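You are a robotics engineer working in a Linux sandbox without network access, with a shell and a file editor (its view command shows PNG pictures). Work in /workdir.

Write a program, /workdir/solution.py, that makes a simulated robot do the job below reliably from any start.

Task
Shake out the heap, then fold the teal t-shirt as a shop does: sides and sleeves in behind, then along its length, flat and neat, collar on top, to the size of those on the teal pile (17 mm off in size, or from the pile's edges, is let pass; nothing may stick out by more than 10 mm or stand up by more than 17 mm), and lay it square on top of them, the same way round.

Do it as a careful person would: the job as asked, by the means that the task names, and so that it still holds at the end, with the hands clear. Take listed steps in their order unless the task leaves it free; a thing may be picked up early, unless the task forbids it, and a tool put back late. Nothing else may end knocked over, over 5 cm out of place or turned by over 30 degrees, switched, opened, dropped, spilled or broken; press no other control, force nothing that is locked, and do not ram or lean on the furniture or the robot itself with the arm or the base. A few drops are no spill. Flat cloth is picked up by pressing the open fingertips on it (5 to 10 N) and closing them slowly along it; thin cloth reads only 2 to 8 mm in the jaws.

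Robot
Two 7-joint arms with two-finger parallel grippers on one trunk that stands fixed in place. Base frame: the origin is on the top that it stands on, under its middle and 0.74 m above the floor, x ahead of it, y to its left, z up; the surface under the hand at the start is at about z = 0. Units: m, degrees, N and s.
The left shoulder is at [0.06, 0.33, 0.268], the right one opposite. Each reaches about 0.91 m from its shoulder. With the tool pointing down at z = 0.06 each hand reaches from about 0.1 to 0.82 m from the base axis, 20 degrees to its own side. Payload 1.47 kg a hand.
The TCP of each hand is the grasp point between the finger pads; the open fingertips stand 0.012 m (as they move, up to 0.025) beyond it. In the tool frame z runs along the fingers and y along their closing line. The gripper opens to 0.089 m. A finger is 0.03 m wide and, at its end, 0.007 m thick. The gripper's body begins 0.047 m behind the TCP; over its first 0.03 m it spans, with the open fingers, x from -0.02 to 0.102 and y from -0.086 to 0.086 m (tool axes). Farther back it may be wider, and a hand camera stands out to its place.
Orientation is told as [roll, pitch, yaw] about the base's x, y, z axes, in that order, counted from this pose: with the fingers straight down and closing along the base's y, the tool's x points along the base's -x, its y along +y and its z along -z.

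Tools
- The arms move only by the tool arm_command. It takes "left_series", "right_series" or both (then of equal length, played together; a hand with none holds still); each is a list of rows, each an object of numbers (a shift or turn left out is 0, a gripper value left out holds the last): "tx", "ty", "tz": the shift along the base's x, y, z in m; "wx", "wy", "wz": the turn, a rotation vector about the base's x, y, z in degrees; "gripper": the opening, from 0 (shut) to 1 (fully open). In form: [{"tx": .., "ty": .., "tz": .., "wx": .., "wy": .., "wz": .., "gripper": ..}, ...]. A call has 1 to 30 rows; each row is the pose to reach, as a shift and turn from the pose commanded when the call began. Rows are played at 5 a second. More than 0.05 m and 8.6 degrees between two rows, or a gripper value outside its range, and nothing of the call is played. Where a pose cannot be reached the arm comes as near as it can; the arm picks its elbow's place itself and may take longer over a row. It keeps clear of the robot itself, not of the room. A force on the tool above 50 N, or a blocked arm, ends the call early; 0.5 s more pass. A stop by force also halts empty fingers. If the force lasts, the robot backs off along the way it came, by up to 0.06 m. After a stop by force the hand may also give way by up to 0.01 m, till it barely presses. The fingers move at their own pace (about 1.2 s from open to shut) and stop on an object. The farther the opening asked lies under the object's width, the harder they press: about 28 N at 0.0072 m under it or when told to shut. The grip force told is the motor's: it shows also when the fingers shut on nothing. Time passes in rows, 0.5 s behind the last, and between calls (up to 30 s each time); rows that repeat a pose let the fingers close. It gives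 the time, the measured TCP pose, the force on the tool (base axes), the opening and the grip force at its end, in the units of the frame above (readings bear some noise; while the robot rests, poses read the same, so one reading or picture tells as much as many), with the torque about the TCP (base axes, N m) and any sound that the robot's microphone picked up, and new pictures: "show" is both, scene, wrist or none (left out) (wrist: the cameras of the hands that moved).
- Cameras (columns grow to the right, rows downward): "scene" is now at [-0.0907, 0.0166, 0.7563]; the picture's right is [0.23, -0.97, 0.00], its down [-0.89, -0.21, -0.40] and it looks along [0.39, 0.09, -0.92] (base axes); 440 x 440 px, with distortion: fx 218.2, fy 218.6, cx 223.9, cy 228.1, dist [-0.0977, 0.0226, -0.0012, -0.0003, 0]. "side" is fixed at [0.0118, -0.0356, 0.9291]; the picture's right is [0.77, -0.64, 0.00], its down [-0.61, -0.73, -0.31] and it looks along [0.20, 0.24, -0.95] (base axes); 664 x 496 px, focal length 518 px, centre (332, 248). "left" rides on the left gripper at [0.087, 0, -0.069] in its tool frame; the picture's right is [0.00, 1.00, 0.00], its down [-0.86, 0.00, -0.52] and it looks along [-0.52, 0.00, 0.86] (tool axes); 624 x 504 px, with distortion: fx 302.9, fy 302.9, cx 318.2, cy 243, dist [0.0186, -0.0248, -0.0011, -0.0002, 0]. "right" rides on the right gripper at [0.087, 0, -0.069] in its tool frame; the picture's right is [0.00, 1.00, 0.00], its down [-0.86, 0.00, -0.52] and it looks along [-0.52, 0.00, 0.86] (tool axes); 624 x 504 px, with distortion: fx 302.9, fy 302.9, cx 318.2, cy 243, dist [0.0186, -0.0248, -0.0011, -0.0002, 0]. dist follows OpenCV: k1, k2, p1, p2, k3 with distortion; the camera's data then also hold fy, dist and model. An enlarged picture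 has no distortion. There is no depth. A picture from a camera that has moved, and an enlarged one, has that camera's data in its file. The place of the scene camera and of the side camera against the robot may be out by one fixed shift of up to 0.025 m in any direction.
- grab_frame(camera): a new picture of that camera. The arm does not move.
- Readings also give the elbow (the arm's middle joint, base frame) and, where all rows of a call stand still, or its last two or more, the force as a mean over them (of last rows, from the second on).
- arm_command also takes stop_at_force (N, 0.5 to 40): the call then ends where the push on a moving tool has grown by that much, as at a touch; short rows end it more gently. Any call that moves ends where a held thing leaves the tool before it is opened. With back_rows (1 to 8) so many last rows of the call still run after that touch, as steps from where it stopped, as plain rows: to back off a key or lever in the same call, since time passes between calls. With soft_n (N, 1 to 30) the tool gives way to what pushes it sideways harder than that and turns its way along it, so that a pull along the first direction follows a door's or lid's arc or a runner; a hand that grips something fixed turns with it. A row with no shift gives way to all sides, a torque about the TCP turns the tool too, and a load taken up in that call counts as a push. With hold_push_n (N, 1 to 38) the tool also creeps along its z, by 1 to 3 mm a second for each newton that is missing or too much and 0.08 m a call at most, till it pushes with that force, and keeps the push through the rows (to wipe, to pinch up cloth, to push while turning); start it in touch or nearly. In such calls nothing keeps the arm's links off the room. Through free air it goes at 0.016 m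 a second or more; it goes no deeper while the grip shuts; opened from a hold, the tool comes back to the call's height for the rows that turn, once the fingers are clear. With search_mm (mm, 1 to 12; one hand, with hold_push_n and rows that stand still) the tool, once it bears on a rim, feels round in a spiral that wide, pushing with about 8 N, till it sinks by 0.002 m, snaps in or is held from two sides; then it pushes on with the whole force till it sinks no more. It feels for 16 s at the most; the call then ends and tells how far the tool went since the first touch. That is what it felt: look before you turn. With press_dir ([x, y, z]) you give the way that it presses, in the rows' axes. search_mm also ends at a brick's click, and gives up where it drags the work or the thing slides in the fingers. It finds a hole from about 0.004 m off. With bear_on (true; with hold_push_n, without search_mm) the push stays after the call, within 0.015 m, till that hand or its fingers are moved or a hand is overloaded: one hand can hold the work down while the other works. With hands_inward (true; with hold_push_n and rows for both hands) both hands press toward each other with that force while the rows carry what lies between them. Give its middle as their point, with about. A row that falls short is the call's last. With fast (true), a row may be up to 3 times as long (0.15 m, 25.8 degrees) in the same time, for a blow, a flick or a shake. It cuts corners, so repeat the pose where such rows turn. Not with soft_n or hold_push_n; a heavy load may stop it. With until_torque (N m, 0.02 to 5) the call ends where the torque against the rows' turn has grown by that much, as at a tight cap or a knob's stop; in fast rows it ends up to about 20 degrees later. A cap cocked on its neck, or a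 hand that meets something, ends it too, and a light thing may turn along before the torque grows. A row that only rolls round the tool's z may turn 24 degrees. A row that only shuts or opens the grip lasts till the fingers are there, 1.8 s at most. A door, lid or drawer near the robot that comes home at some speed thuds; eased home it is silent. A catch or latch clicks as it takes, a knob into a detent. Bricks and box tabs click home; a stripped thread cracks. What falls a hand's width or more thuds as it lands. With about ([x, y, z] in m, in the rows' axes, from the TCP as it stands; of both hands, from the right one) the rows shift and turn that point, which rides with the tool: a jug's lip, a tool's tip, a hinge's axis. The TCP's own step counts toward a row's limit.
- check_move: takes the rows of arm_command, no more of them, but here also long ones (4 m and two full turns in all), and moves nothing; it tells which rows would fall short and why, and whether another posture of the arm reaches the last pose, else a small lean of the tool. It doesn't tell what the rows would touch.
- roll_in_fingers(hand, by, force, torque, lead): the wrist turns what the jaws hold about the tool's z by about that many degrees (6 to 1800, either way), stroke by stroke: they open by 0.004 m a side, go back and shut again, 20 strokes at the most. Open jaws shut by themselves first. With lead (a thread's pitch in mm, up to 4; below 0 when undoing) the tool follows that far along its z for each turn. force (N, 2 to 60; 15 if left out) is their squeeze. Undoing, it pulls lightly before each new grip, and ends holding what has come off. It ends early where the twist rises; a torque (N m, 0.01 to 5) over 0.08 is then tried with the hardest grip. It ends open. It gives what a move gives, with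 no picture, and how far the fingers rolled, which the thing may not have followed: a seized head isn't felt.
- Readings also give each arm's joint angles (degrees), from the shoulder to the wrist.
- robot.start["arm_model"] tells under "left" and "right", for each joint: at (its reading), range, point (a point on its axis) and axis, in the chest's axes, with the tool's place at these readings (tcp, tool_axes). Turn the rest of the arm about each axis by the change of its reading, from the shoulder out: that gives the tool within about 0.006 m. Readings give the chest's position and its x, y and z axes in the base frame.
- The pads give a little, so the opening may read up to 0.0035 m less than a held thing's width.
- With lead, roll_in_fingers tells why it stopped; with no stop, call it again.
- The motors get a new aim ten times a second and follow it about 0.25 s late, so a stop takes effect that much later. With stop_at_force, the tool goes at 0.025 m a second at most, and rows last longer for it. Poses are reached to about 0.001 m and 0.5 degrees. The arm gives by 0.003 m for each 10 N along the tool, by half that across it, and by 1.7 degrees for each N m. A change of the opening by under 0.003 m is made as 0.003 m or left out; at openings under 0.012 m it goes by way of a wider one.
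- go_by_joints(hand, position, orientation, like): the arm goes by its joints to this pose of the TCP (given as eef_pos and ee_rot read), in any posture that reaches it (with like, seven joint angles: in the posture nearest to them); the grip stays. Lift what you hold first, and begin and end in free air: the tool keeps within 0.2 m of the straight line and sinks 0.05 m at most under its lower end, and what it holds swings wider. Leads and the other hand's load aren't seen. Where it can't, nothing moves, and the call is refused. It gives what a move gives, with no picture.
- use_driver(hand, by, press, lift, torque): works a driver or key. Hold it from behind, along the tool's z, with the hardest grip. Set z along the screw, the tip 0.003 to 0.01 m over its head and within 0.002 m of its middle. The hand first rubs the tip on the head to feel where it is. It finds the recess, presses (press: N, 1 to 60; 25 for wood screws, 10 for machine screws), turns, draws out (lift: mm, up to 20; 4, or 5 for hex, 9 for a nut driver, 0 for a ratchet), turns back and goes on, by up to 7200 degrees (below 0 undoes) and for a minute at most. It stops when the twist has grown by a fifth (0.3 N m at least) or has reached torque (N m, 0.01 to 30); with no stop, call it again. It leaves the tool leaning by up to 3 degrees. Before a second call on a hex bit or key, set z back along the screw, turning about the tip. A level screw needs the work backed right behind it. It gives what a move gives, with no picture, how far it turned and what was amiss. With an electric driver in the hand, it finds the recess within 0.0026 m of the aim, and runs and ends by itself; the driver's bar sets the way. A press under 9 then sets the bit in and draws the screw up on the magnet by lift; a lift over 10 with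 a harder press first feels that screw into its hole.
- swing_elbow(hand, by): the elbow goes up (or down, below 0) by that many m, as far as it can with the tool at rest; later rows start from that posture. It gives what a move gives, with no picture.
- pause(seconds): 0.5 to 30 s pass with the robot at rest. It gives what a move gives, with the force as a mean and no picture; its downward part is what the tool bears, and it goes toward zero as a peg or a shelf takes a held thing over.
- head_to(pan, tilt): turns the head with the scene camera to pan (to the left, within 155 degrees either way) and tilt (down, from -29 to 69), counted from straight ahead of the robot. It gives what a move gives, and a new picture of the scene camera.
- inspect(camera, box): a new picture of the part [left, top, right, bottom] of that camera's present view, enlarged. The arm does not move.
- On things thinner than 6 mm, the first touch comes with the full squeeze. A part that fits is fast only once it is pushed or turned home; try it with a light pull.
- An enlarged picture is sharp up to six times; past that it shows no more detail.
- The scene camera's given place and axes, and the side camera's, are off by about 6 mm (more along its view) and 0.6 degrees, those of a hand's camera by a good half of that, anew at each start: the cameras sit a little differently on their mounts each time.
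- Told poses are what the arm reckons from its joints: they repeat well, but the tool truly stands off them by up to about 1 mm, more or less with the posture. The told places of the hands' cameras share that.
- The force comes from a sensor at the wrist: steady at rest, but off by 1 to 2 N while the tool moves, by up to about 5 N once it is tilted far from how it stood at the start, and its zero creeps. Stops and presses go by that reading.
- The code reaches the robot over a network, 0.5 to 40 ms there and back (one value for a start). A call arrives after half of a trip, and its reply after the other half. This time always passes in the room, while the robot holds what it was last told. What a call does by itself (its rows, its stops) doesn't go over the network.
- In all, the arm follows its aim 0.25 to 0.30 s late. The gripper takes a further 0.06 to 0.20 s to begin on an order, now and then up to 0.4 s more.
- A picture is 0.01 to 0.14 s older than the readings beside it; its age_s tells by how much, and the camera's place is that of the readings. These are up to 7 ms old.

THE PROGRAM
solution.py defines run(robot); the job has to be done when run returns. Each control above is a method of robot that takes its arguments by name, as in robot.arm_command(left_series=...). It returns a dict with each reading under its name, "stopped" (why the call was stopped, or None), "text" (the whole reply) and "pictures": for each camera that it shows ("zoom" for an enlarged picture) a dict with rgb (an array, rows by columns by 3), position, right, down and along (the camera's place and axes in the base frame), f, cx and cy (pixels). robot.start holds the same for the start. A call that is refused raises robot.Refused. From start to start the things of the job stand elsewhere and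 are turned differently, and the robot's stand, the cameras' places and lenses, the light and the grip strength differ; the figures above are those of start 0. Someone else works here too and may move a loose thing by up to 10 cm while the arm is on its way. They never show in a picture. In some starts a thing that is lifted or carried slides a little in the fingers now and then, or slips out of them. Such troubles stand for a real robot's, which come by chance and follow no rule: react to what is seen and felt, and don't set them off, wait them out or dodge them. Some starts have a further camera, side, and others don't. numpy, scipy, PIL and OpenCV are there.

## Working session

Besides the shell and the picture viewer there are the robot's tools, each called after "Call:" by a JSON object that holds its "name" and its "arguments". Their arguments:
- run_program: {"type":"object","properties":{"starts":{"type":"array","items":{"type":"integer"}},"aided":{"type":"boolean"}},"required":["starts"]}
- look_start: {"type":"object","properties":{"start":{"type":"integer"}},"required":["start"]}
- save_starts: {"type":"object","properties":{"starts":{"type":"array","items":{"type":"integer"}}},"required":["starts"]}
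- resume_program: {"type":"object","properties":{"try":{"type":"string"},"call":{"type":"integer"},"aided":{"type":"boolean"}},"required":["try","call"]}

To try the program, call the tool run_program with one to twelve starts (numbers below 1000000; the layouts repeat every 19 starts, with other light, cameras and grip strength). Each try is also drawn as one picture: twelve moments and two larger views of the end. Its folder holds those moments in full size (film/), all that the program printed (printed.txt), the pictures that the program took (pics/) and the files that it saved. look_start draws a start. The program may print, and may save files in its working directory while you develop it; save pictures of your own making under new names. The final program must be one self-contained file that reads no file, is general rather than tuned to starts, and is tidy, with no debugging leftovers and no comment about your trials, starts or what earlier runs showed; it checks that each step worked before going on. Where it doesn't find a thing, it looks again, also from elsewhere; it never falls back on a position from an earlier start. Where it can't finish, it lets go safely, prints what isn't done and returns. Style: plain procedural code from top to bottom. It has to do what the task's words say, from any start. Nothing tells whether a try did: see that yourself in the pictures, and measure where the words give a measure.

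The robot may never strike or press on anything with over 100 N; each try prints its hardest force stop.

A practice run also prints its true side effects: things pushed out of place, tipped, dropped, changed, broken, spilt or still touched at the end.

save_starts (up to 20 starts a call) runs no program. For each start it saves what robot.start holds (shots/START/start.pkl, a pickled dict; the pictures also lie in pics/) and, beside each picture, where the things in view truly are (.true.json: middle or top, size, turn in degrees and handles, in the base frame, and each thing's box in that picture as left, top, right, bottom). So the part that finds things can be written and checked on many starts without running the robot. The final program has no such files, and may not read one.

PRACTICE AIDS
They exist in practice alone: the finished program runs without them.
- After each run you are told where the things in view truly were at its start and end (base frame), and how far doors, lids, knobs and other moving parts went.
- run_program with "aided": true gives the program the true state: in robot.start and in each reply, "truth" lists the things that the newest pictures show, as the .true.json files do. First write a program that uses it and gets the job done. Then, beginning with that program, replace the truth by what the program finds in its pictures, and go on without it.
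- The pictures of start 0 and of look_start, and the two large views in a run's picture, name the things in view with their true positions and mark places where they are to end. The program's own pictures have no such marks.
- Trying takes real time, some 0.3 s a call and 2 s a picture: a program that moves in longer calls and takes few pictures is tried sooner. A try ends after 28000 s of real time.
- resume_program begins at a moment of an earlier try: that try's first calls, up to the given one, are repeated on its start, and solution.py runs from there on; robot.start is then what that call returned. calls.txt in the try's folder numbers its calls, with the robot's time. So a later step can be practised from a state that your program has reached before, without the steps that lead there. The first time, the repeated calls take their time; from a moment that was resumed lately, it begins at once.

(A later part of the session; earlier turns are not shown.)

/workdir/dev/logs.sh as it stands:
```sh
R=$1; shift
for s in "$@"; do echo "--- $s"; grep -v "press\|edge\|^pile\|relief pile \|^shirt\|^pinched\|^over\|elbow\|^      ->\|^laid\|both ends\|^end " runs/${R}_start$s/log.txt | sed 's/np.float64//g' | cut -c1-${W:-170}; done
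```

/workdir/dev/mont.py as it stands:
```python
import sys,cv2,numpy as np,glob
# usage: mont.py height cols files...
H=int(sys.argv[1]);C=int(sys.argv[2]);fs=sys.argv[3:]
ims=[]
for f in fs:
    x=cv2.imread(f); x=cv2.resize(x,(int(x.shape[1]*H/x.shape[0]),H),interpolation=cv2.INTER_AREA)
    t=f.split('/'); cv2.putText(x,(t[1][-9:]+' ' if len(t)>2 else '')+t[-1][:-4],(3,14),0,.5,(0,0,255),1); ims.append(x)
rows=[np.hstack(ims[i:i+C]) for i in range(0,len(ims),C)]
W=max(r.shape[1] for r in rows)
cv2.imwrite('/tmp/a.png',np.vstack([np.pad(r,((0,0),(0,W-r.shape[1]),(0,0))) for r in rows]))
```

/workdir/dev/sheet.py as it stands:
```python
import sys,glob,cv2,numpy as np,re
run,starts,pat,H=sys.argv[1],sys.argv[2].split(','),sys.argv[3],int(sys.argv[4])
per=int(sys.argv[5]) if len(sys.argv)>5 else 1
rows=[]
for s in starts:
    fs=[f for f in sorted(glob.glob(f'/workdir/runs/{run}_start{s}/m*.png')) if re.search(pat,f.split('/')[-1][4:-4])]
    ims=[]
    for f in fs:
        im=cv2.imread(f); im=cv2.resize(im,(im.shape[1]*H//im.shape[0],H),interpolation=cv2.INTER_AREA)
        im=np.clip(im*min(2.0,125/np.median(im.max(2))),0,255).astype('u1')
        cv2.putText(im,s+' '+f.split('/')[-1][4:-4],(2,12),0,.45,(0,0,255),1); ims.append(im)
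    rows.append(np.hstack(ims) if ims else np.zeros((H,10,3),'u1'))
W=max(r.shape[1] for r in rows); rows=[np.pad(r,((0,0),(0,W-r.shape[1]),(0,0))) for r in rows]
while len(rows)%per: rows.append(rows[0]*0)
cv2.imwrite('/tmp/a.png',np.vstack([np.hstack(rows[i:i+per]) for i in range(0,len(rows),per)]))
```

Call:
{"name": "run_program", "arguments": {"starts": [0,6,3,10,1,2]}}

```text
start 0: the program ran to its end; ended at 230 s after 101 calls; force stops 0; side effects: none; picture: runs/021_start0/film.png
truly, at the start (base frame, m): teal t-shirt middle [0.169, 0.057, 0.032], its own corners (two of the hem, then the upper outer ends) [[0.165, 0.136, 0.001], [0.174, 0.064, 0.001], [0.071, 0.008, 0.001], [0.246, 0.112, 0.001]], the middle of its top edge [0.147, -0.027, 0.005], 20% lying open
truly, at the end (base frame, m): teal t-shirt middle [0.153, 0.528, 0.053], its own corners (two of the hem, then the upper outer ends) [[0.256, 0.567, 0.04], [0.184, 0.481, 0.043], [0.226, 0.452, 0.01], [0.224, 0.619, 0.033]], the middle of its top edge [0.196, 0.52, 0.043], 29% lying open; folded teal t-shirt middle [0.129, 0.545, 0.031], turned -105.0 degrees; folded teal t-shirt middle [0.139, 0.545, 0.01], turned -108.0 degrees; duster middle [0.281, 0.764, 0.018], its own corners [[0.374, 0.816, 0.005], [0.371, 0.729, 0.01], [0.189, 0.758, 0.001], [0.242, 0.85, 0.001]], 25% lying open

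start 6: the program ran to its end; ended at 242 s after 112 calls; force stops 0; side effects: none; picture: runs/021_start6/film.png
truly, at the start (base frame, m): teal t-shirt middle [0.169, 0.057, 0.032], its own corners (two of the hem, then the upper outer ends) [[0.165, 0.136, 0.001], [0.174, 0.064, 0.001], [0.071, 0.008, 0.001], [0.246, 0.112, 0.001]], the middle of its top edge [0.147, -0.027, 0.005], 20% lying open
truly, at the end (base frame, m): teal t-shirt middle [0.113, 0.56, 0.053], its own corners (two of the hem, then the upper outer ends) [[0.132, 0.578, 0.044], [0.125, 0.507, 0.043], [0.141, 0.49, 0.047], [0.224, 0.64, 0.009]], the middle of its top edge [0.174, 0.524, 0.043], 30% lying open; duster middle [0.281, 0.764, 0.018], its own corners [[0.374, 0.816, 0.005], [0.371, 0.729, 0.01], [0.189, 0.758, 0.001], [0.242, 0.85, 0.001]], 25% lying open; folded teal t-shirt middle [0.096, 0.555, 0.031], turned -98.0 degrees; folded teal t-shirt middle [0.106, 0.552, 0.01], turned -101.0 degrees

start 3: the program ran to its end; ended at 237 s after 103 calls; force stops 0; side effects: tee is still touched; picture: runs/021_start3/film.png
truly, at the start (base frame, m): teal t-shirt middle [0.151, 0.063, 0.032], its own corners (two of the hem, then the upper outer ends) [[0.155, -0.016, 0.001], [0.146, 0.056, 0.001], [0.249, 0.112, 0.001], [0.074, 0.008, 0.001]], the middle of its top edge [0.173, 0.147, 0.005], 20% lying open; folded teal t-shirt middle [0.089, 0.508, 0.031], turned -95.0 degrees
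truly, at the end (base frame, m): teal t-shirt middle [0.108, 0.506, 0.053], its own corners (two of the hem, then the upper outer ends) [[0.127, 0.511, 0.043], [0.139, 0.442, 0.043], [0.209, 0.447, 0.015], [0.181, 0.613, 0.001]], the middle of its top edge [0.18, 0.47, 0.043], 31% lying open; duster middle [0.281, 0.764, 0.018], its own corners [[0.375, 0.816, 0.005], [0.372, 0.729, 0.01], [0.19, 0.757, 0.001], [0.243, 0.85, 0.001]], 25% lying open; folded teal t-shirt middle [0.089, 0.508, 0.031], turned -95.0 degrees; folded teal t-shirt middle [0.099, 0.507, 0.01], turned -97.0 degrees

start 10: the program ran to its end; ended at 231 s after 103 calls; force stops 0; side effects: none; picture: runs/021_start10/film.png
truly, at the start (base frame, m): teal t-shirt middle [0.151, 0.063, 0.032], its own corners (two of the hem, then the upper outer ends) [[0.155, -0.016, 0.001], [0.146, 0.056, 0.001], [0.249, 0.112, 0.001], [0.074, 0.008, 0.001]], the middle of its top edge [0.173, 0.147, 0.005], 20% lying open; folded teal t-shirt middle [0.14, 0.526, 0.031], turned -96.0 degrees; folded teal t-shirt middle [0.149, 0.524, 0.01], turned -98.0 degrees
truly, at the end (base frame, m): teal t-shirt middle [0.141, 0.519, 0.053], its own corners (two of the hem, then the upper outer ends) [[0.175, 0.553, 0.043], [0.201, 0.427, 0.042], [0.179, 0.503, 0.053], [0.167, 0.567, 0.053]], the middle of its top edge [0.24, 0.5, 0.044], 30% lying open; folded teal t-shirt middle [0.14, 0.527, 0.031], turned -96.0 degrees; folded teal t-shirt middle [0.15, 0.524, 0.01], turned -98.0 degrees; duster middle [0.281, 0.764, 0.018], its own corners [[0.375, 0.816, 0.005], [0.372, 0.729, 0.01], [0.19, 0.757, 0.001], [0.243, 0.85, 0.001]], 25% lying open

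start 1: the program ran to its end; ended at 239 s after 108 calls; force stops 0; side effects: none; picture: runs/021_start1/film.png
truly, at the start (base frame, m): teal t-shirt middle [0.485, 0.274, 0.032], its own corners (two of the hem, then the upper outer ends) [[0.538, 0.333, 0.001], [0.493, 0.276, 0.001], [0.381, 0.309, 0.001], [0.578, 0.259, 0.001]], the middle of its top edge [0.41, 0.231, 0.005], 20% lying open; folded teal t-shirt middle [0.264, -0.012, 0.031], turned 64.0 degrees; folded teal t-shirt middle [0.25, -0.012, 0.01], turned 61.0 degrees
truly, at the end (base frame, m): teal t-shirt middle [0.249, 0.001, 0.051], its own corners (two of the hem, then the upper outer ends) [[0.201, -0.005, 0.044], [0.289, 0.025, 0.043], [0.238, 0.09, 0.045], [0.13, -0.093, 0.015]], the middle of its top edge [0.174, 0.075, 0.031], 33% lying open; folded teal t-shirt middle [0.264, -0.012, 0.031], turned 64.0 degrees; folded teal t-shirt middle [0.25, -0.012, 0.01], turned 61.0 degrees

start 2: the program ran to its end; ended at 92 s after 43 calls; force stops 0; side effects: none; picture: runs/021_start2/film.png
truly, at the start (base frame, m): teal t-shirt middle [0.476, 0.292, 0.032], its own corners (two of the hem, then the upper outer ends) [[0.424, 0.232, 0.001], [0.468, 0.29, 0.001], [0.581, 0.257, 0.001], [0.383, 0.307, 0.001]], the middle of its top edge [0.551, 0.335, 0.005], 20% lying open; folded teal t-shirt middle [0.222, -0.096, 0.031], turned 59.0 degrees; folded teal t-shirt middle [0.206, -0.097, 0.01], turned 57.0 degrees
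truly, at the end (base frame, m): teal t-shirt middle [0.36, 0.411, 0.023], its own corners (two of the hem, then the upper outer ends) [[0.469, 0.523, 0.022], [0.297, 0.368, 0.057], [0.249, 0.213, 0.001], [0.466, 0.549, 0.003]], the middle of its top edge [0.33, 0.401, 0.002], 25% lying open; folded teal t-shirt middle [0.222, -0.096, 0.031], turned 59.0 degrees; folded teal t-shirt middle [0.206, -0.097, 0.01], turned 57.0 degrees
```

```bash
cd /workdir; sh dev/logs.sh 021 0 6 3 10 1 2; python3 dev/sheet.py 021 0,6,3,10,1,2 'first|open|side|strip|_packet' 200 1
```

```text
--- 0
== spread 17.4
work place 1 [0.44 0.  ] 0 -0.057
draw left [0.495 0.26 ] 0.025 1
stretch 0.23 1.6
hang top 0.006 print 277
work place -1 [0.42 0.  ] -180 -0.057
== lay_by_hem 72.2
hem 0.296 [[0.568, 0.18], [0.582, -0.116]] area 0.0948
hem room 0.025 {'left': [0.554, 0.159, 0.002, 92.708, 0.0, 0.0], 'right': [0.567, -0.097, 0.002, 92.708, 0.0, 0.0]}
== fold_sides 103.2
open -180 [0.639 0.002] width 0.324 lengths [0.417 0.402] 0.432 sleeves [0.2   0.196] area 0.1384
side 0.096 [0.066 0.066 0.067 0.068 0.076 0.104 0.09 ] 0.104
turn over: room 0.025 {'right': ([0.319, -0.192, 0.001, 0.0, 0.0, 0.0], [0.319, 0.028, 0.012, 0.0, 0.0, 0.0]), 'left': ([0.623, -0.154, 0.001, 0.0, 30.0, 0.0], [0.623, -0
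side 0.096 [-0.006 -0.006 -0.006 -0.006 -0.008 -0.006 -0.006] -0.006
side 0.103 [0.043 0.045 0.047 0.049 0.089 0.073 0.052] 0.089
turn over: room 0.025 {'left': ([0.339, 0.186, 0.001, 0.0, 0.0, 0.0], [0.339, -0.0, 0.012, 0.0, 10.0, 0.0]), 'right': ([0.628, 0.142, 0.001, 0.0, 30.0, 0.0], [0.628, 0.04
side 0.103 [-0.006  0.003  0.006  0.006 -0.002 -0.008 -0.01 ] 0.006
== fold_length 148.2
strip widths [0.184 0.194 0.196 0.184 0.182] length 0.439
turn over: room 0.007 {'right': ([0.645, -0.055, 0.001, -89.0, -5.999, -0.105], [0.232, -0.062, 0.016, -89.0, 0.0, 0.0]), 'left': ([0.649, 0.081, 0.001, 91.0, -5.999, -0.
== carry 166.1
packet 0.216 0.202 fill 0.913 -179.0
relief packet median 0.032 p95 0.038 p99.5 0.041
carry left 0.015 [0.425, 0.016, 0.001, 91.0, 0.0, 0.0] [0.038, 0.567, 0.049, 75.937, 33.951, -8.505]
down t 198.5 | l [0.03, 0.569, 0.073] F0.2 gap 0.0036 q[-38, -92, -89, 152, -56, 86, 9]
== neaten 200.9
relief piled median 0.040 p95 0.067 p99.5 0.069
relief patted median 0.030 p95 0.045 p99.5 0.069
--- 6
== spread 18.1
work place 1 [0.44 0.  ] 0 -0.057
draw left [0.495 0.257] 0.025 1
stretch 0.237 3.3
hang top -0.004 print 373
work place -1 [0.41 0.  ] -180 -0.06
== lay_by_hem 72.5
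hem 0.302 [[0.546, 0.18], [0.558, -0.122]] area 0.0943
hem room 0.025 {'left': [0.532, 0.159, 0.002, -87.725, 0.0, 0.0], 'right': [0.543, -0.103, 0.002, 92.275, 0.0, 0.0]}
== fold_sides 101.0
open -180 [ 0.627 -0.004] width 0.321 lengths [0.419 0.401] 0.43 sleeves [0.2   0.197] area 0.1375
side 0.096 [0.064 0.063 0.065 0.066 0.081 0.1   0.09 ] 0.103
turn over: room 0.025 {'right': ([0.309, -0.199, 0.001, 0.5, 0.0, 0.0], [0.264, 0.018, 0.012, 0.5, 0.0, 0.0])}
side 0.096 [-0.078  0.048  0.037 -0.007 -0.02  -0.007 -0.   ] 0.055
turn over: room 0.025 {'right': ([0.554, -0.147, 0.001, 0.5, 0.0, 0.0], [0.553, -0.029, 0.012, 0.5, 0.0, 0.0])}
side 0.096 [-0.055  0.     0.002 -0.008 -0.019 -0.008 -0.   ] 0.006
side 0.104 [0.047 0.051 0.054 0.054 0.076 0.089 0.065] 0.093
turn over: room 0.025 {'left': ([0.317, 0.184, 0.001, 0.5, 0.0, 0.0], [0.279, -0.014, 0.012, 0.5, 0.0, 0.0])}
side 0.104 [-0.035 -0.029 -0.022 -0.02  -0.017 -0.011 -0.004] 0.0
== fold_length 147.9
strip widths [0.167 0.183 0.167 0.179 0.204] length 0.409
turn over: room 0.025 {'right': ([0.6, -0.023, 0.001, 86.0, -5.985, 0.419], [0.261, 0.001, 0.016, 86.0, 0.0, 0.0])}
== carry 162.7
packet 0.247 0.22 fill 0.806 174.5
relief packet median 0.030 p95 0.064 p99.5 0.069
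carry left 0.015 [0.433, -0.018, 0.001, 84.5, 0.0, 0.0] [-0.015, 0.572, 0.049, 82.174, 34.674, -4.766]
down t 201.7 | l [-0.024, 0.573, 0.073] F1.3 gap 0.0037 q[-43, -73, -90, 149, -45, 74, -3]
== neaten 204.2
relief piled median 0.039 p95 0.060 p99.5 0.066
relief patted median 0.032 p95 0.045 p99.5 0.047
--- 3
== spread 20.2
work place 1 [0.44 0.  ] 0 -0.057
draw left [0.485 0.255] 0.025 1
stretch 0.26 3.0
hang top -0.006 print 0
== lay_by_hem 73.6
hem 0.316 [[0.283, 0.192], [0.277, -0.124]] area 0.1004
hem room 0.025 {'left': [0.296, 0.172, 0.002, -91.088, 0.0, 0.0], 'right': [0.291, -0.104, 0.002, 88.912, 0.0, 0.0]}
== fold_sides 102.1
open 2 [ 0.215 -0.006] width 0.328 lengths [0.414 0.419] 0.438 sleeves [0.203 0.205] area 0.1432
side 0.098 [0.067 0.065 0.067 0.067 0.067 0.103 0.095] 0.105
turn over: room 0.025 {'left': ([0.527, 0.201, 0.001, 2.0, 0.0, 0.0], [0.565, -0.018, 0.012, 2.0, 0.0, 0.0])}
side 0.098 [-0.062  0.049  0.019 -0.012 -0.02  -0.01  -0.006] 0.058
turn over: room 0.025 {'left': ([0.287, 0.144, 0.001, 2.0, 0.0, 0.0], [0.291, 0.021, 0.012, 2.0, 0.0, 0.0])}
side 0.098 [-0.041 -0.007 -0.003 -0.007 -0.015 -0.007 -0.004] -0.0
side 0.106 [0.049 0.051 0.053 0.053 0.059 0.094 0.09 ] 0.095
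turn over: room 0.025 {'right': ([0.541, -0.189, 0.001, 2.0, 0.0, 0.0], [0.562, 0.013, 0.012, 2.0, 0.0, 0.0])}
side 0.106 [-0.025 -0.018 -0.013 -0.011 -0.009  0.002  0.009] 0.014
== fold_length 152.4
strip widths [0.172 0.188 0.177 0.192 0.212] length 0.428
turn over: room 0.002 {'left': ([0.251, 0.076, 0.001, 87.0, 4.945, -20.287], [0.578, 0.059, 0.016, 87.0, -1.047, -19.973]), 'right': ([0.215, -0.058, 0.001, 87.0, 5.992, 
turn over: room 0.025 {'right': ([0.234, 0.009, 0.001, 87.0, 5.992, -0.314], [0.588, -0.01, 0.016, 87.0, 0.0, 0.0])}
== carry 168.4
packet 0.255 0.222 fill 0.828 -5.0
relief packet median 0.032 p95 0.066 p99.5 0.069
carry left 0.007 [0.403, 0.003, 0.001, -95.0, 0.0, 0.0] [-0.02, 0.521, 0.051, 86.512, 23.676, -22.482]
down t 207.4 | l [-0.026, 0.516, 0.079] F1.3 gap 0.0028 q[-67, -14, -56, 153, -3, 66, -30]
== neaten 209.8
relief piled median 0.041 p95 0.063 p99.5 0.064
relief patted median 0.028 p95 0.045 p99.5 0.069
--- 10
== spread 19.3
work place 1 [0.44 0.  ] 0 -0.057
draw left [0.49  0.262] 0.025 1
stretch 0.26 3.0
hang top -0.005 print 0
== lay_by_hem 78.5
hem 0.306 [[0.287, 0.188], [0.279, -0.118]] area 0.0993
hem room 0.025 {'left': [0.3, 0.168, 0.002, -91.498, 0.0, 0.0], 'right': [0.293, -0.098, 0.002, 88.502, 0.0, 0.0]}
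== fold_sides 105.2
   travel room 0.001 2
open 2 [ 0.227 -0.006] width 0.319 lengths [0.388 0.396] 0.416 sleeves [0.206 0.201] area 0.1328
side 0.097 [0.065 0.061 0.064 0.062 0.076 0.106 0.085] 0.109
turn over: room 0.025 {'left': ([0.541, 0.201, 0.001, 1.5, 0.0, 0.0], [0.547, -0.027, 0.012, 1.5, 0.0, 0.0]), 'right': ([0.239, 0.152, 0.001, 1.5, 0.0, 0.0], [0.242, 0.00
side 0.097 [-0.016 -0.008 -0.003 -0.001 -0.003 -0.004 -0.007] -0.001
side 0.102 [0.045 0.047 0.048 0.048 0.084 0.088 0.046] 0.093
turn over: room 0.025 {'right': ([0.539, -0.187, 0.001, 1.5, 0.0, 0.0], [0.534, 0.011, 0.012, 1.5, 0.0, 0.0]), 'left': ([0.246, -0.147, 0.001, 1.5, 0.0, 0.0], [0.244, -0.
side 0.102 [-0.039 -0.023 -0.014 -0.012 -0.013 -0.013 -0.016] -0.011
== fold_length 147.3
strip widths [0.149 0.182 0.188 0.188 0.184] length 0.421
turn over: room 0.025 {'left': ([0.216, -0.001, 0.001, -88.5, 5.998, 0.157], [0.587, 0.009, 0.016, -88.5, 0.0, 0.0])}
== carry 161.5
packet 0.227 0.191 fill 0.904 2.5
relief packet median 0.033 p95 0.054 p99.5 0.062
carry left 0.013 [0.404, -0.0, 0.001, -87.5, 0.0, 0.0] [0.036, 0.54, 0.043, 85.058, 44.23, -10.85]
down t 198.9 | l [0.024, 0.534, 0.067] F2.2 gap 0.0036 q[-46, -74, -95, 153, -40, 76, -1]
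== neaten 201.3
relief piled median 0.038 p95 0.051 p99.5 0.053
relief patted median 0.028 p95 0.039 p99.5 0.041
--- 1
== spread 19.2
work place 1 [0.49 0.28] -30 -0.071
stretch 0.26 2.4
hang top -0.018 print 0
== lay_by_hem 56.0
hem 0.308 [[0.442, 0.502], [0.306, 0.226]] area 0.0909
hem room 0.025 {'left': [0.446, 0.478, 0.002, 63.768, 0.0, 0.0], 'right': [0.328, 0.238, 0.002, 63.768, 0.0, 0.0]}
== fold_sides 84.5
open -30 [0.3   0.389] width 0.32 lengths [0.402 0.401] 0.426 sleeves [0.202 0.188] area 0.1344
side 0.091 [0.072 0.07  0.069 0.069 0.096 0.111 0.094] 0.112
turn over: room -0.38 {'left': ([0.673, 0.4, 0.001, -30.0, 0.0, -0.0], [0.555, 0.196, 0.012, -30.0, 0.0, 0.0]), 'right': ([0.397, 0.514, 0.001, 150.0, -25.981, 15.0], [0.
turn over: room 0.025 {'left': ([0.673, 0.4, 0.001, -30.0, 0.0, -0.0], [0.584, 0.18, 0.012, -30.0, 0.0, 0.0])}
side 0.091 [-0.074  0.053  0.045  0.005 -0.015 -0.006 -0.003] 0.063
turn over: room 0.025 {'left': ([0.448, 0.474, 0.001, -30.0, 0.0, -0.0], [0.379, 0.355, 0.012, -30.0, 0.0, 0.0])}
side 0.091 [-0.061 -0.018 -0.011 -0.006 -0.013 -0.004 -0.002] 0.001
side 0.099 [0.055 0.056 0.056 0.058 0.076 0.078 0.06 ] 0.088
turn over: room 0.0 {'left': ([0.472, 0.085, 0.001, -30.0, -8.66, 5.0], [0.563, 0.243, 0.012, -30.0, -8.66, 5.0]), 'right': ([0.245, 0.251, 0.001, 150.0, -8.66, 5.0], [0.
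turn over: room 0.025 {'left': ([0.472, 0.085, 0.001, -30.0, 0.0, 0.0], [0.586, 0.23, 0.012, -30.0, 0.0, 0.0])}
side 0.099 [ 0.004  0.038 -0.006 -0.02  -0.024 -0.025 -0.025] 0.047
turn over: room 0.025 {'left': ([0.283, 0.243, 0.001, -30.0, -17.321, 10.0], [0.332, 0.328, 0.012, -30.0, -17.321, 10.0])}
side 0.099 [-0.025 -0.002 -0.022 -0.019 -0.022 -0.024 -0.023] 0.001
== fold_length 149.7
strip widths [0.166 0.163 0.174 0.174 0.186] length 0.427
turn over: room 0.025 {'left': ([0.363, 0.416, 0.001, 66.0, -2.653, -20.711], [0.636, 0.294, 0.016, 66.0, -8.135, -18.271]), 'right': ([0.286, 0.301, 0.001, 66.0, 13.616,
== carry 172.1
packet 0.241 0.191 fill 0.868 -29.0
relief packet median 0.034 p95 0.054 p99.5 0.060
carry left 0.013 [0.47, 0.308, 0.001, -119.0, 0.0, 0.0] [0.36, -0.058, 0.046, -115.166, -31.678, 14.884]
down t 203.4 | l [0.368, -0.062, 0.071] F2.1 gap 0.0033 q[74, 52, -43, 79, 37, 98, -89]
== neaten 205.8
relief piled median 0.039 p95 0.051 p99.5 0.053
   >> 233.0 stopped in row 2 (right hand): the held thing left the tool; the commanded pose is now the measured one [([-0.0132, 0.3162, 0.5561], [0.3764, 0.513, 0.2259]),
!! Slip [{'right': array([ 0.30242912, -0.09197413,  0.1       , 44.47491265,  0.       
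--- 2
== spread 18.6
work place 1 [0.49 0.28] -30 -0.071
stretch 0.26 2.1
hang top -0.024 print 776
work place -1 [0.47 0.31] 150 -0.071
== lay_by_hem 61.2
hem 0.315 [[0.678, 0.374], [0.52, 0.102]] area 0.1019
hem room 0.025 {'left': [0.656, 0.364, 0.002, 59.848, 0.0, 0.0], 'right': [0.518, 0.126, 0.002, 59.848, 0.0, 0.0]}
   >> 84.4 the left forearm leant on something, up to 69 N / stopped in row 22 (left hand): the arm was blocked (forearm on something outside); the commanded pose is now 
!! Halt an arm was stopped
```

View /tmp/a.png

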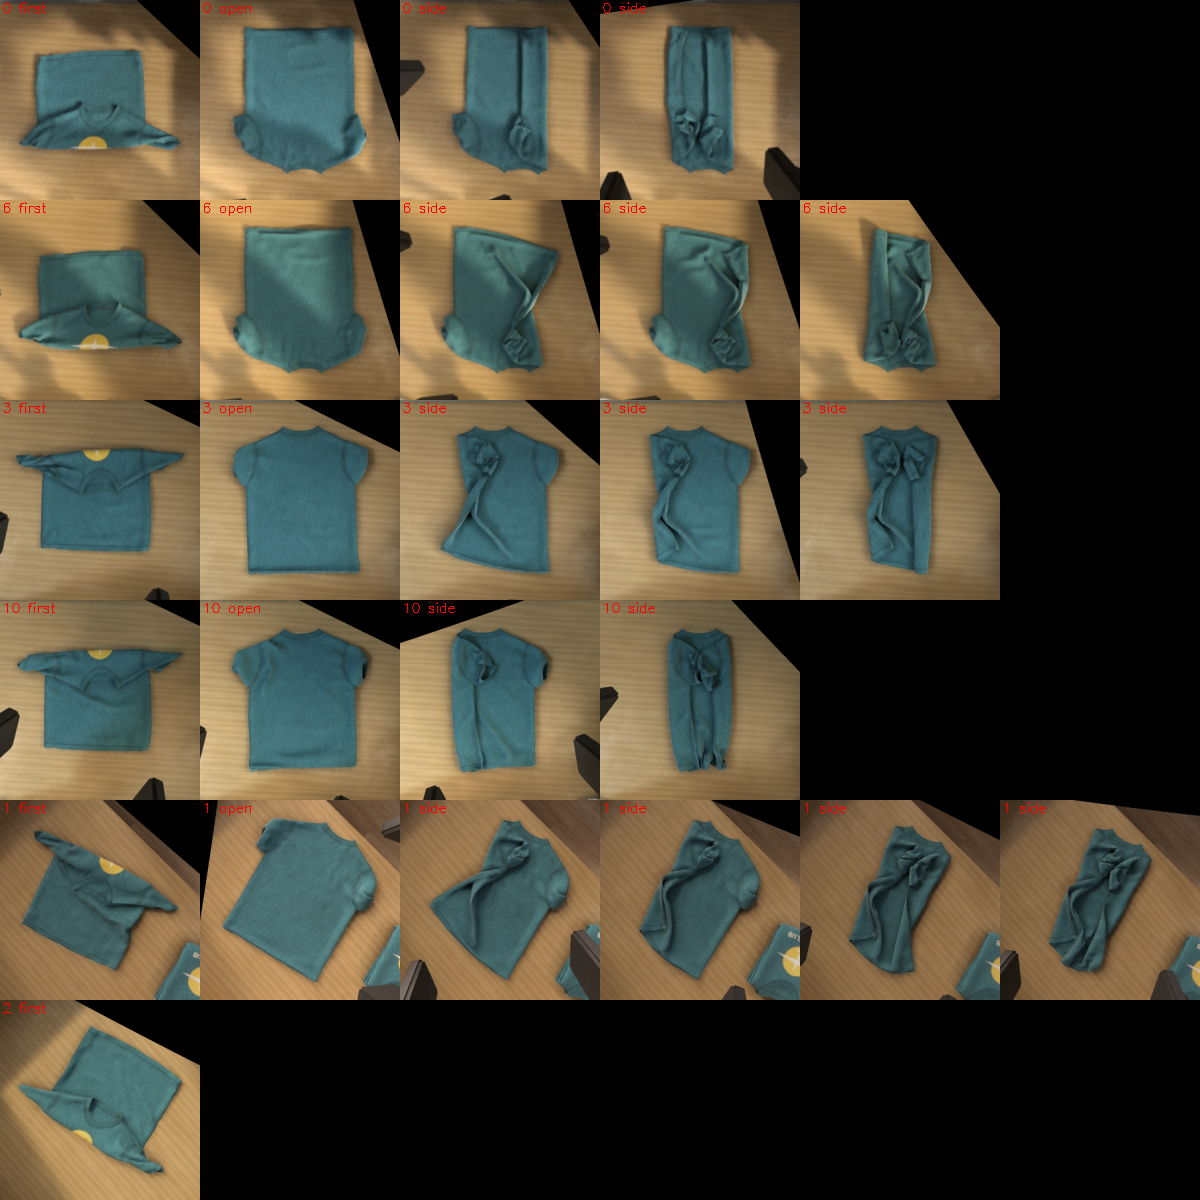

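```bash
cd /workdir; ls runs/021_start0/; python3 dev/sheet.py 021 0,6,3,10,1 'rpacket|piled|patted' 230 1; grep ">>" runs/021_start2/log.txt runs/021_start1/log.txt
```

```text
calls.txt
film
film.png
log.txt
m01_search.png
m02_rpile.png
m03_heap.png
m04_dragged.png
m05_hang.png
m06_first.png
m07_open.png
m08_side.png
m09_side.png
m10_packet.png
m11_rpacket.png
m12_search.png
m13_down.png
m14_rpiled.png
m15_rpatted.png
pics
printed.txt
solution.py
runs/021_start2/log.txt:   >> 84.4 the left forearm leant on something, up to 69 N / stopped in row 22 (left hand): the arm was blocked (forearm on something outside); the commanded pose is now the measured one [([-0.1249, 0.338, 0.501], [0.4106, 0.5062, 0.477]), ([0.108, -0.199, 0.5307], [0.268, 0.2635, 0.477])]
runs/021_start1/log.txt:   >> 233.0 stopped in row 2 (right hand): the held thing left the tool; the commanded pose is now the measured one [([-0.0132, 0.3162, 0.5561], [0.3764, 0.513, 0.2259]), ([-0.0389, -0.2638, 0.541], [0.3012, -0.0913, 0.1235])]
```

View /tmp/a.png

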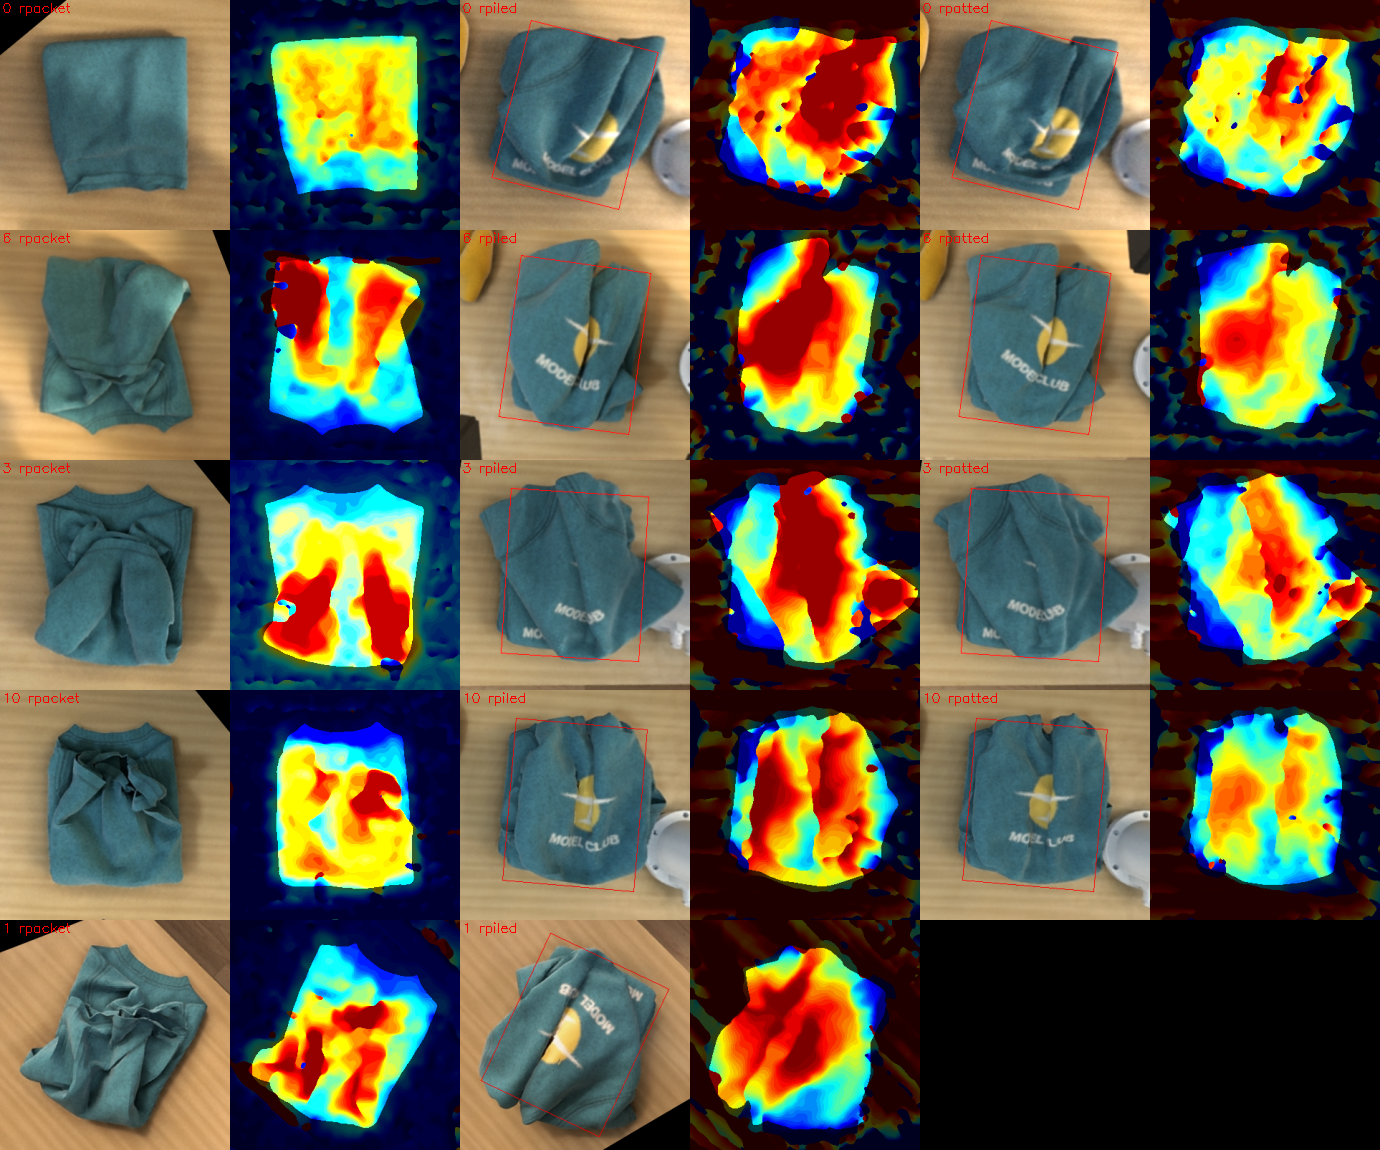

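```bash
cd /workdir; ls -d runs/01[0-5]*; ls runs/011_*; python3 dev/mont.py 330 4 runs/021_start0/m13_down.png runs/021_start10/m13_down.png $(ls runs/011_start13/m*.png runs/011_start12/m*.png 2>/dev/null| head -14)
```

```text
runs/010_start12
runs/011_start13
runs/012_start12
runs/013_start13
runs/014_start12
runs/015_start13
calls.txt
film
film.png
log.txt
m01_pile.png
m02_pack.png
m03_carry_a.png
m04_hang.png
m05_carry_b.png
m06_carry_c.png
m07_carry_d.png
m08_piled.png
pics
printed.txt
solution.py
```

View /tmp/a.png

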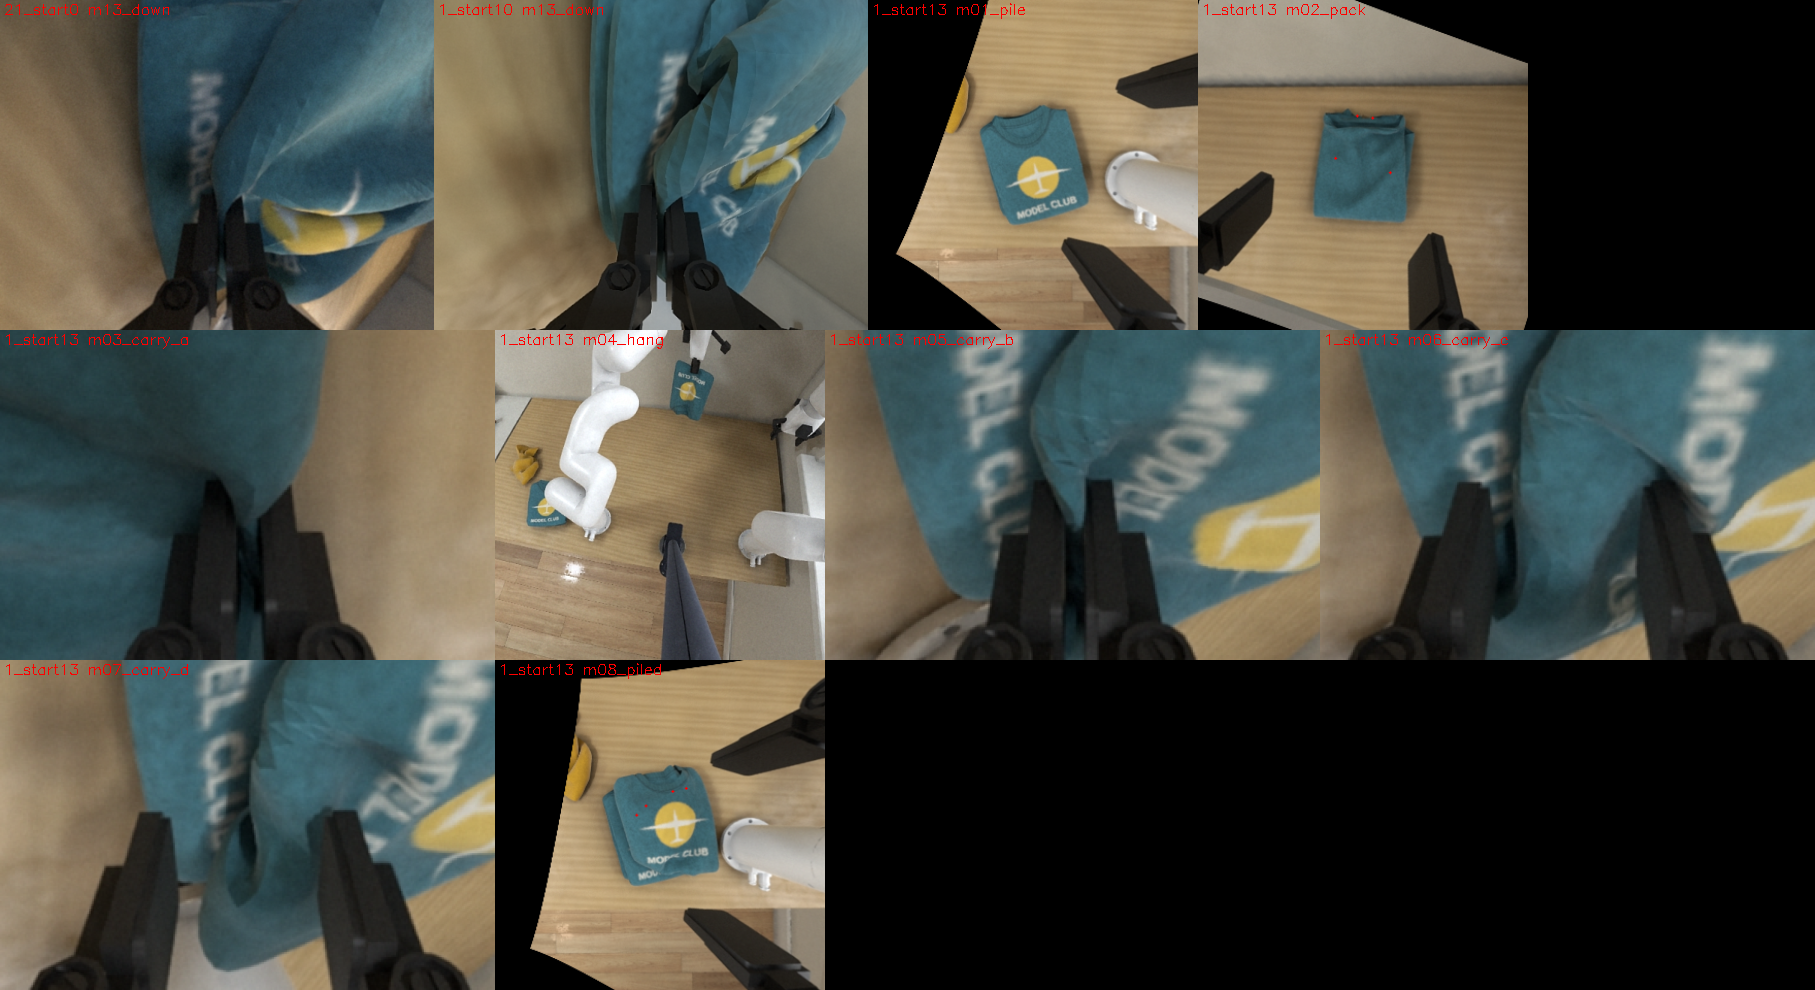

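```bash
cd /workdir; cat runs/011_start13/log.txt | cut -c1-220; grep -n "def carry" -A45 runs/011_start13/solution.py | cut -c1-190; tail -25 runs/011_start13/solution.py; grep -B5 -A3 "^pinched" runs/021_start0/log.txt | tail -12 | cut -c1-200
```

```text
   travel room -0.012 2
    truth {'centre': [0.558, 0.017, 0.013], 'corners': [[0.463, -0.062, 0.008], [0.633, -0.083, 0.008], [0.672, 0.089, 0.013], [0.473, 0.113, 0.022]], 'top_z': 0.042, 'own_corners': [[0.664, 0.002, 0.009], [0.668, 0.032,
    pile [0.101, 0.552, 0.031] -75.0
    truth {'centre': [0.558, 0.017, 0.013], 'corners': [[0.463, -0.062, 0.008], [0.633, -0.083, 0.008], [0.672, 0.089, 0.013], [0.473, 0.113, 0.022]], 'top_z': 0.042, 'own_corners': [[0.664, 0.002, 0.009], [0.668, 0.032,
package 0.208 0.181 353.9114685058594
carry lean -15.0 0.040320061164526105
   press {'left': (np.float64(0.7), np.float64(0.007))}
   press {'left': (np.float64(3.2), np.float64(0.0038))}
   press {'left': (np.float64(4.4), np.float64(0.0021))}
   press {'left': (np.float64(4.9), np.float64(0.0012))}
pinched t 168.5 real 43 | l [0.472, 0.027, 0.03] F[0.4, -0.4, 7.1] gap 0.0057 q[67, 29, -32, 118, 25, 38, -77]
lifted t 173.2 real 68 | l [0.634, 0.012, 0.313] F[0.2, 0.4, -1.2] gap 0.0053 q[23, 54, 28, 22, -23, 105, -62]
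    truth {'centre': [0.638, 0.017, 0.198], 'corners': [[0.583, -0.044, 0.094], [0.651, -0.063, 0.272], [0.695, 0.076, 0.129], [0.634, 0.102, 0.13]], 'top_z': 0.309, 'own_corners': [[0.665, -0.025, 0.079], [0.648, 0.048,
top [  0.22254981   0.58456917   0.29967524 105.           0.
   0.        ] 0.11078968291378803
above t 179.8 real 98 | l [0.222, 0.584, 0.325] F[0.5, 0.2, -0.7] gap 0.0044 q[-61, -34, 3, 132, 1, 82, 45]
slack [0.11  0.07  0.036 0.025 0.04 ]
down t 183.8 real 118 | l [0.019, 0.522, 0.08] F[1.2, -0.1, 0.9] gap 0.0044 q[-75, -32, -52, 166, -5, 57, -9]
   travel room -0.009 2
    truth {'centre': [0.11, 0.534, 0.062], 'corners': [[0.034, 0.592, 0.054], [0.027, 0.442, 0.057], [0.231, 0.479, 0.032], [0.194, 0.636, 0.054]], 'top_z': 0.087, 'own_corners': [[0.144, 0.581, 0.043], [0.172, 0.527, 0.
    pile [0.101, 0.552, 0.031] -75.0
end t 189.9 real 135 | l [0.105, 0.571, 0.274] F[0.1, 0.3, -0.8] gap 0.0888 q[-68, -60, -7, 156, -8, 72, 8] | r [0.424, -0.361, 0.225] F[-0.2, 0.4, -0.1] gap 0.0884 q[2, -24, -6, 142, -3, 56, 3]
647:def carry(robot, o, e, P, yaw, gap=0.05, inset=0.002, tip=0.0, push=6.0, wipe=0.02, ahead=0.0):
648-    F, e, L = package(o, e); c = unit(yaw + 90)
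649-    G = P - (L / 2 - 0.022) * c
650-    side = 1 if abs(wrap(yaw + 180 - angle(G - BASE['left']))) < 90 else -1
651-    cam1 = yaw + 90 + 90 * side; cam0 = angle(-e) + 90 * side
652-    leans = np.arange(0, -41, -5.)
653-    ends = np.array([stance('left', G, 0.052, cam1, a * unit(cam1) + tip * c) for a in leans])
654-    k = np.argmin(-leans * 2e-4 + np.maximum(0.02 - slack('left', ends), 0)); end = ends[k]; lean = leans[k]
655-    log('carry lean', lean, slack('left', end))
656-    V = stance('left', F + inset * e, 0.009, cam0)
657-    pinch(robot, {'left': V}, gap, push); closeup(robot, 'left', 'carry_a')
658-    up = [V + np.r_[e * L * a, L * b, 0, 0, 0] for a, b in ((0.05, 0.2), (0.3, 0.62), (0.7, 1.0), (0.8, 1.35))]
659-    glide(robot, *[{'left': U} for U in up], step=0.035); tell('lifted', ['left'])
660-    pic = snap(robot, 'scene')['pictures']['scene']; save('hang', pic['rgb'][..., ::-1])
661-    top = free_stance('left', G + (L + ahead) * c, 0.042 + L + 0.05, cam1); log('top', top, slack('left', top))
662-    glide(robot, *[{'left': U} for U in round_base('left', S['aim']['left'], top, np.linspace(0, 1, 5)[1:])], step=0.035); tell('above', ['left'])
663-    top = S['aim']['left']; end[3] = top[3] + wrap(end[3] - top[3])
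664-    way = []
665-    for a, b in ((0.0, 1.0), (0.2, 0.8), (0.55, 0.42), (0.85, 0.12), (1, 0)):
666-        U = top + a * (end - top); U[2] = end[2] + b * (L - 0.015); way.append(U)
667-    log('slack', np.round(slack('left', np.array(way)), 3))
668-    glide(robot, *[{'left': U} for U in way], step=0.025); tell('down', ['left']); closeup(robot, 'left', 'carry_b')
669-    drop = 0.018 * np.sin(np.radians(tip))
670-    glide(robot, {'left': raised(end, drop), 'gap': 0.036, 'rows': 4}); closeup(robot, 'left', 'carry_c')
671-    back = np.r_[-c, 0, 0, 0, 0]
672-    glide(robot, {'left': raised(end + wipe * back, drop + 0.004), 'rows': 3}); closeup(robot, 'left', 'carry_d')
673-    glide(robot, {'left': raised(end + (wipe + 0.005) * back, 0.06)})
674-    return pile_view(robot, P, 'piled')
675-
676-
677-def trial(robot):
678-    begin(robot)
679-    t = [x for x in robot.start['truth'] if x['name'] == 'teal t-shirt'][0]
680-    C = np.array(t['centre'][:2])
681-    k = 12 if C[0] < 0.4 else 13 if C[0] > 0.545 else 14
682-    e, kw = {12: (-1, {}), 13: (1, dict(tip=25)), 14: (1, dict(gap=0.04, inset=0.0))}[k]
683-    travel(robot, {'right': resting('right'), 'left': view_stance('left', np.array([0.13, 0.53]), 0.36, 12, ahead=-0.25)}, FULL)
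684-    look(robot, 'left', np.array([0.13, 0.53]), 'pile', z=0.042)
685-    travel(robot, {'left': view_stance('left', C, 0.4, cam=-20, ahead=0.0)}, FULL)
686-    o = look(robot, 'left', C, 'pack', z=0.015)
687-    carry(robot, o, np.array([e, 0.]), np.array(S['pile']['centre'][:2]), S['pile']['yaw'], **kw)
688-    tell('end')
    way = []
    for a, b in ((0.0, 1.0), (0.2, 0.8), (0.55, 0.42), (0.85, 0.12), (1, 0)):
        U = top + a * (end - top); U[2] = end[2] + b * (L - 0.015); way.append(U)
    log('slack', np.round(slack('left', np.array(way)), 3))
    glide(robot, *[{'left': U} for U in way], step=0.025); tell('down', ['left']); closeup(robot, 'left', 'carry_b')
    drop = 0.018 * np.sin(np.radians(tip))
    glide(robot, {'left': raised(end, drop), 'gap': 0.036, 'rows': 4}); closeup(robot, 'left', 'carry_c')
    back = np.r_[-c, 0, 0, 0, 0]
    glide(robot, {'left': raised(end + wipe * back, drop + 0.004), 'rows': 3}); closeup(robot, 'left', 'carry_d')
    glide(robot, {'left': raised(end + (wipe + 0.005) * back, 0.06)})
    return pile_view(robot, P, 'piled')


def trial(robot):
    begin(robot)
    t = [x for x in robot.start['truth'] if x['name'] == 'teal t-shirt'][0]
    C = np.array(t['centre'][:2])
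    k = 12 if C[0] < 0.4 else 13 if C[0] > 0.545 else 14
    e, kw = {12: (-1, {}), 13: (1, dict(tip=25)), 14: (1, dict(gap=0.04, inset=0.0))}[k]
    travel(robot, {'right': resting('right'), 'left': view_stance('left', np.array([0.13, 0.53]), 0.36, 12, ahead=-0.25)}, FULL)
    look(robot, 'left', np.array([0.13, 0.53]), 'pile', z=0.042)
    travel(robot, {'left': view_stance('left', C, 0.4, cam=-20, ahead=0.0)}, FULL)
    o = look(robot, 'left', C, 'pack', z=0.015)
    carry(robot, o, np.array([e, 0.]), np.array(S['pile']['centre'][:2]), S['pile']['yaw'], **kw)
    tell('end')
over t 163.6 | r [0.257, -0.062, 0.04] F1.3 gap 0.004 q[30, -2, 23, 156, 2, 25, 140] | l [0.249, 0.075, 0.041] F0.8 gap 0.0036 q[22, -6, 32, 160, 7, 25, 139]
== carry 166.1
packet 0.216 0.202 fill 0.913 -179.0
relief packet median 0.032 p95 0.038 p99.5 0.041
pile {'centre': [0.13, 0.544], 'up': [0.97, -0.243], 'length': 0.226, 'width': 0.182, 'top': 0.039, 'disc': [0.105, 0.55]} -14.1
carry left 0.015 [0.425, 0.016, 0.001, 91.0, 0.0, 0.0] [0.038, 0.567, 0.049, 75.937, 33.951, -8.505]
   press {'l': (4.2, 0.001)}
   press {'l': (6.3, -0.0003)}
pinched t 188.0 | l [0.427, 0.014, 0.029] F7.4 gap 0.0036 q[23, 22, 16, 125, -11, 32, 140]
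down t 198.5 | l [0.03, 0.569, 0.073] F0.2 gap 0.0036 q[-38, -92, -89, 152, -56, 86, 9]
== neaten 200.9
relief piled median 0.040 p95 0.067 p99.5 0.069
```

```bash
cd /workdir; ls runs/021_start0/film; cat runs/021_start0/calls.txt | cut -c1-100 | sed -n '60,102p'
```

```text
00_0s.png
01_9s.png
02_30s.png
03_45s.png
04_61s.png
05_80s.png
06_99s.png
07_121s.png
08_148s.png
09_166s.png
10_199s.png
11_230s.png
60 141.8 s arm_command
61 144.2 s arm_command
62 148.2 s arm_command
63 148.2 s grab_frame
64 152.7 s arm_command
65 154.1 s arm_command
66 155.0 s arm_command
67 156.0 s arm_command
68 157.6 s arm_command
69 163.6 s arm_command
70 166.1 s arm_command
71 170.0 s arm_command
72 170.0 s grab_frame
73 171.3 s arm_command
74 171.3 s grab_frame
75 172.5 s arm_command
76 172.5 s grab_frame
77 177.3 s arm_command
78 177.3 s grab_frame
79 181.8 s arm_command
80 183.9 s arm_command
81 185.2 s arm_command
82 186.2 s arm_command
83 188.0 s arm_command
84 194.6 s arm_command
85 198.5 s arm_command
86 198.5 s grab_frame
87 200.9 s arm_command
88 202.8 s arm_command
89 202.8 s grab_frame
90 204.0 s arm_command
91 204.0 s grab_frame
92 206.9 s go_by_joints
93 208.7 s arm_command
94 215.3 s arm_command
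95 221.8 s arm_command
96 223.4 s arm_command
97 225.6 s arm_command
98 225.6 s grab_frame
99 226.8 s arm_command
100 226.8 s grab_frame
101 230.4 s arm_command
```

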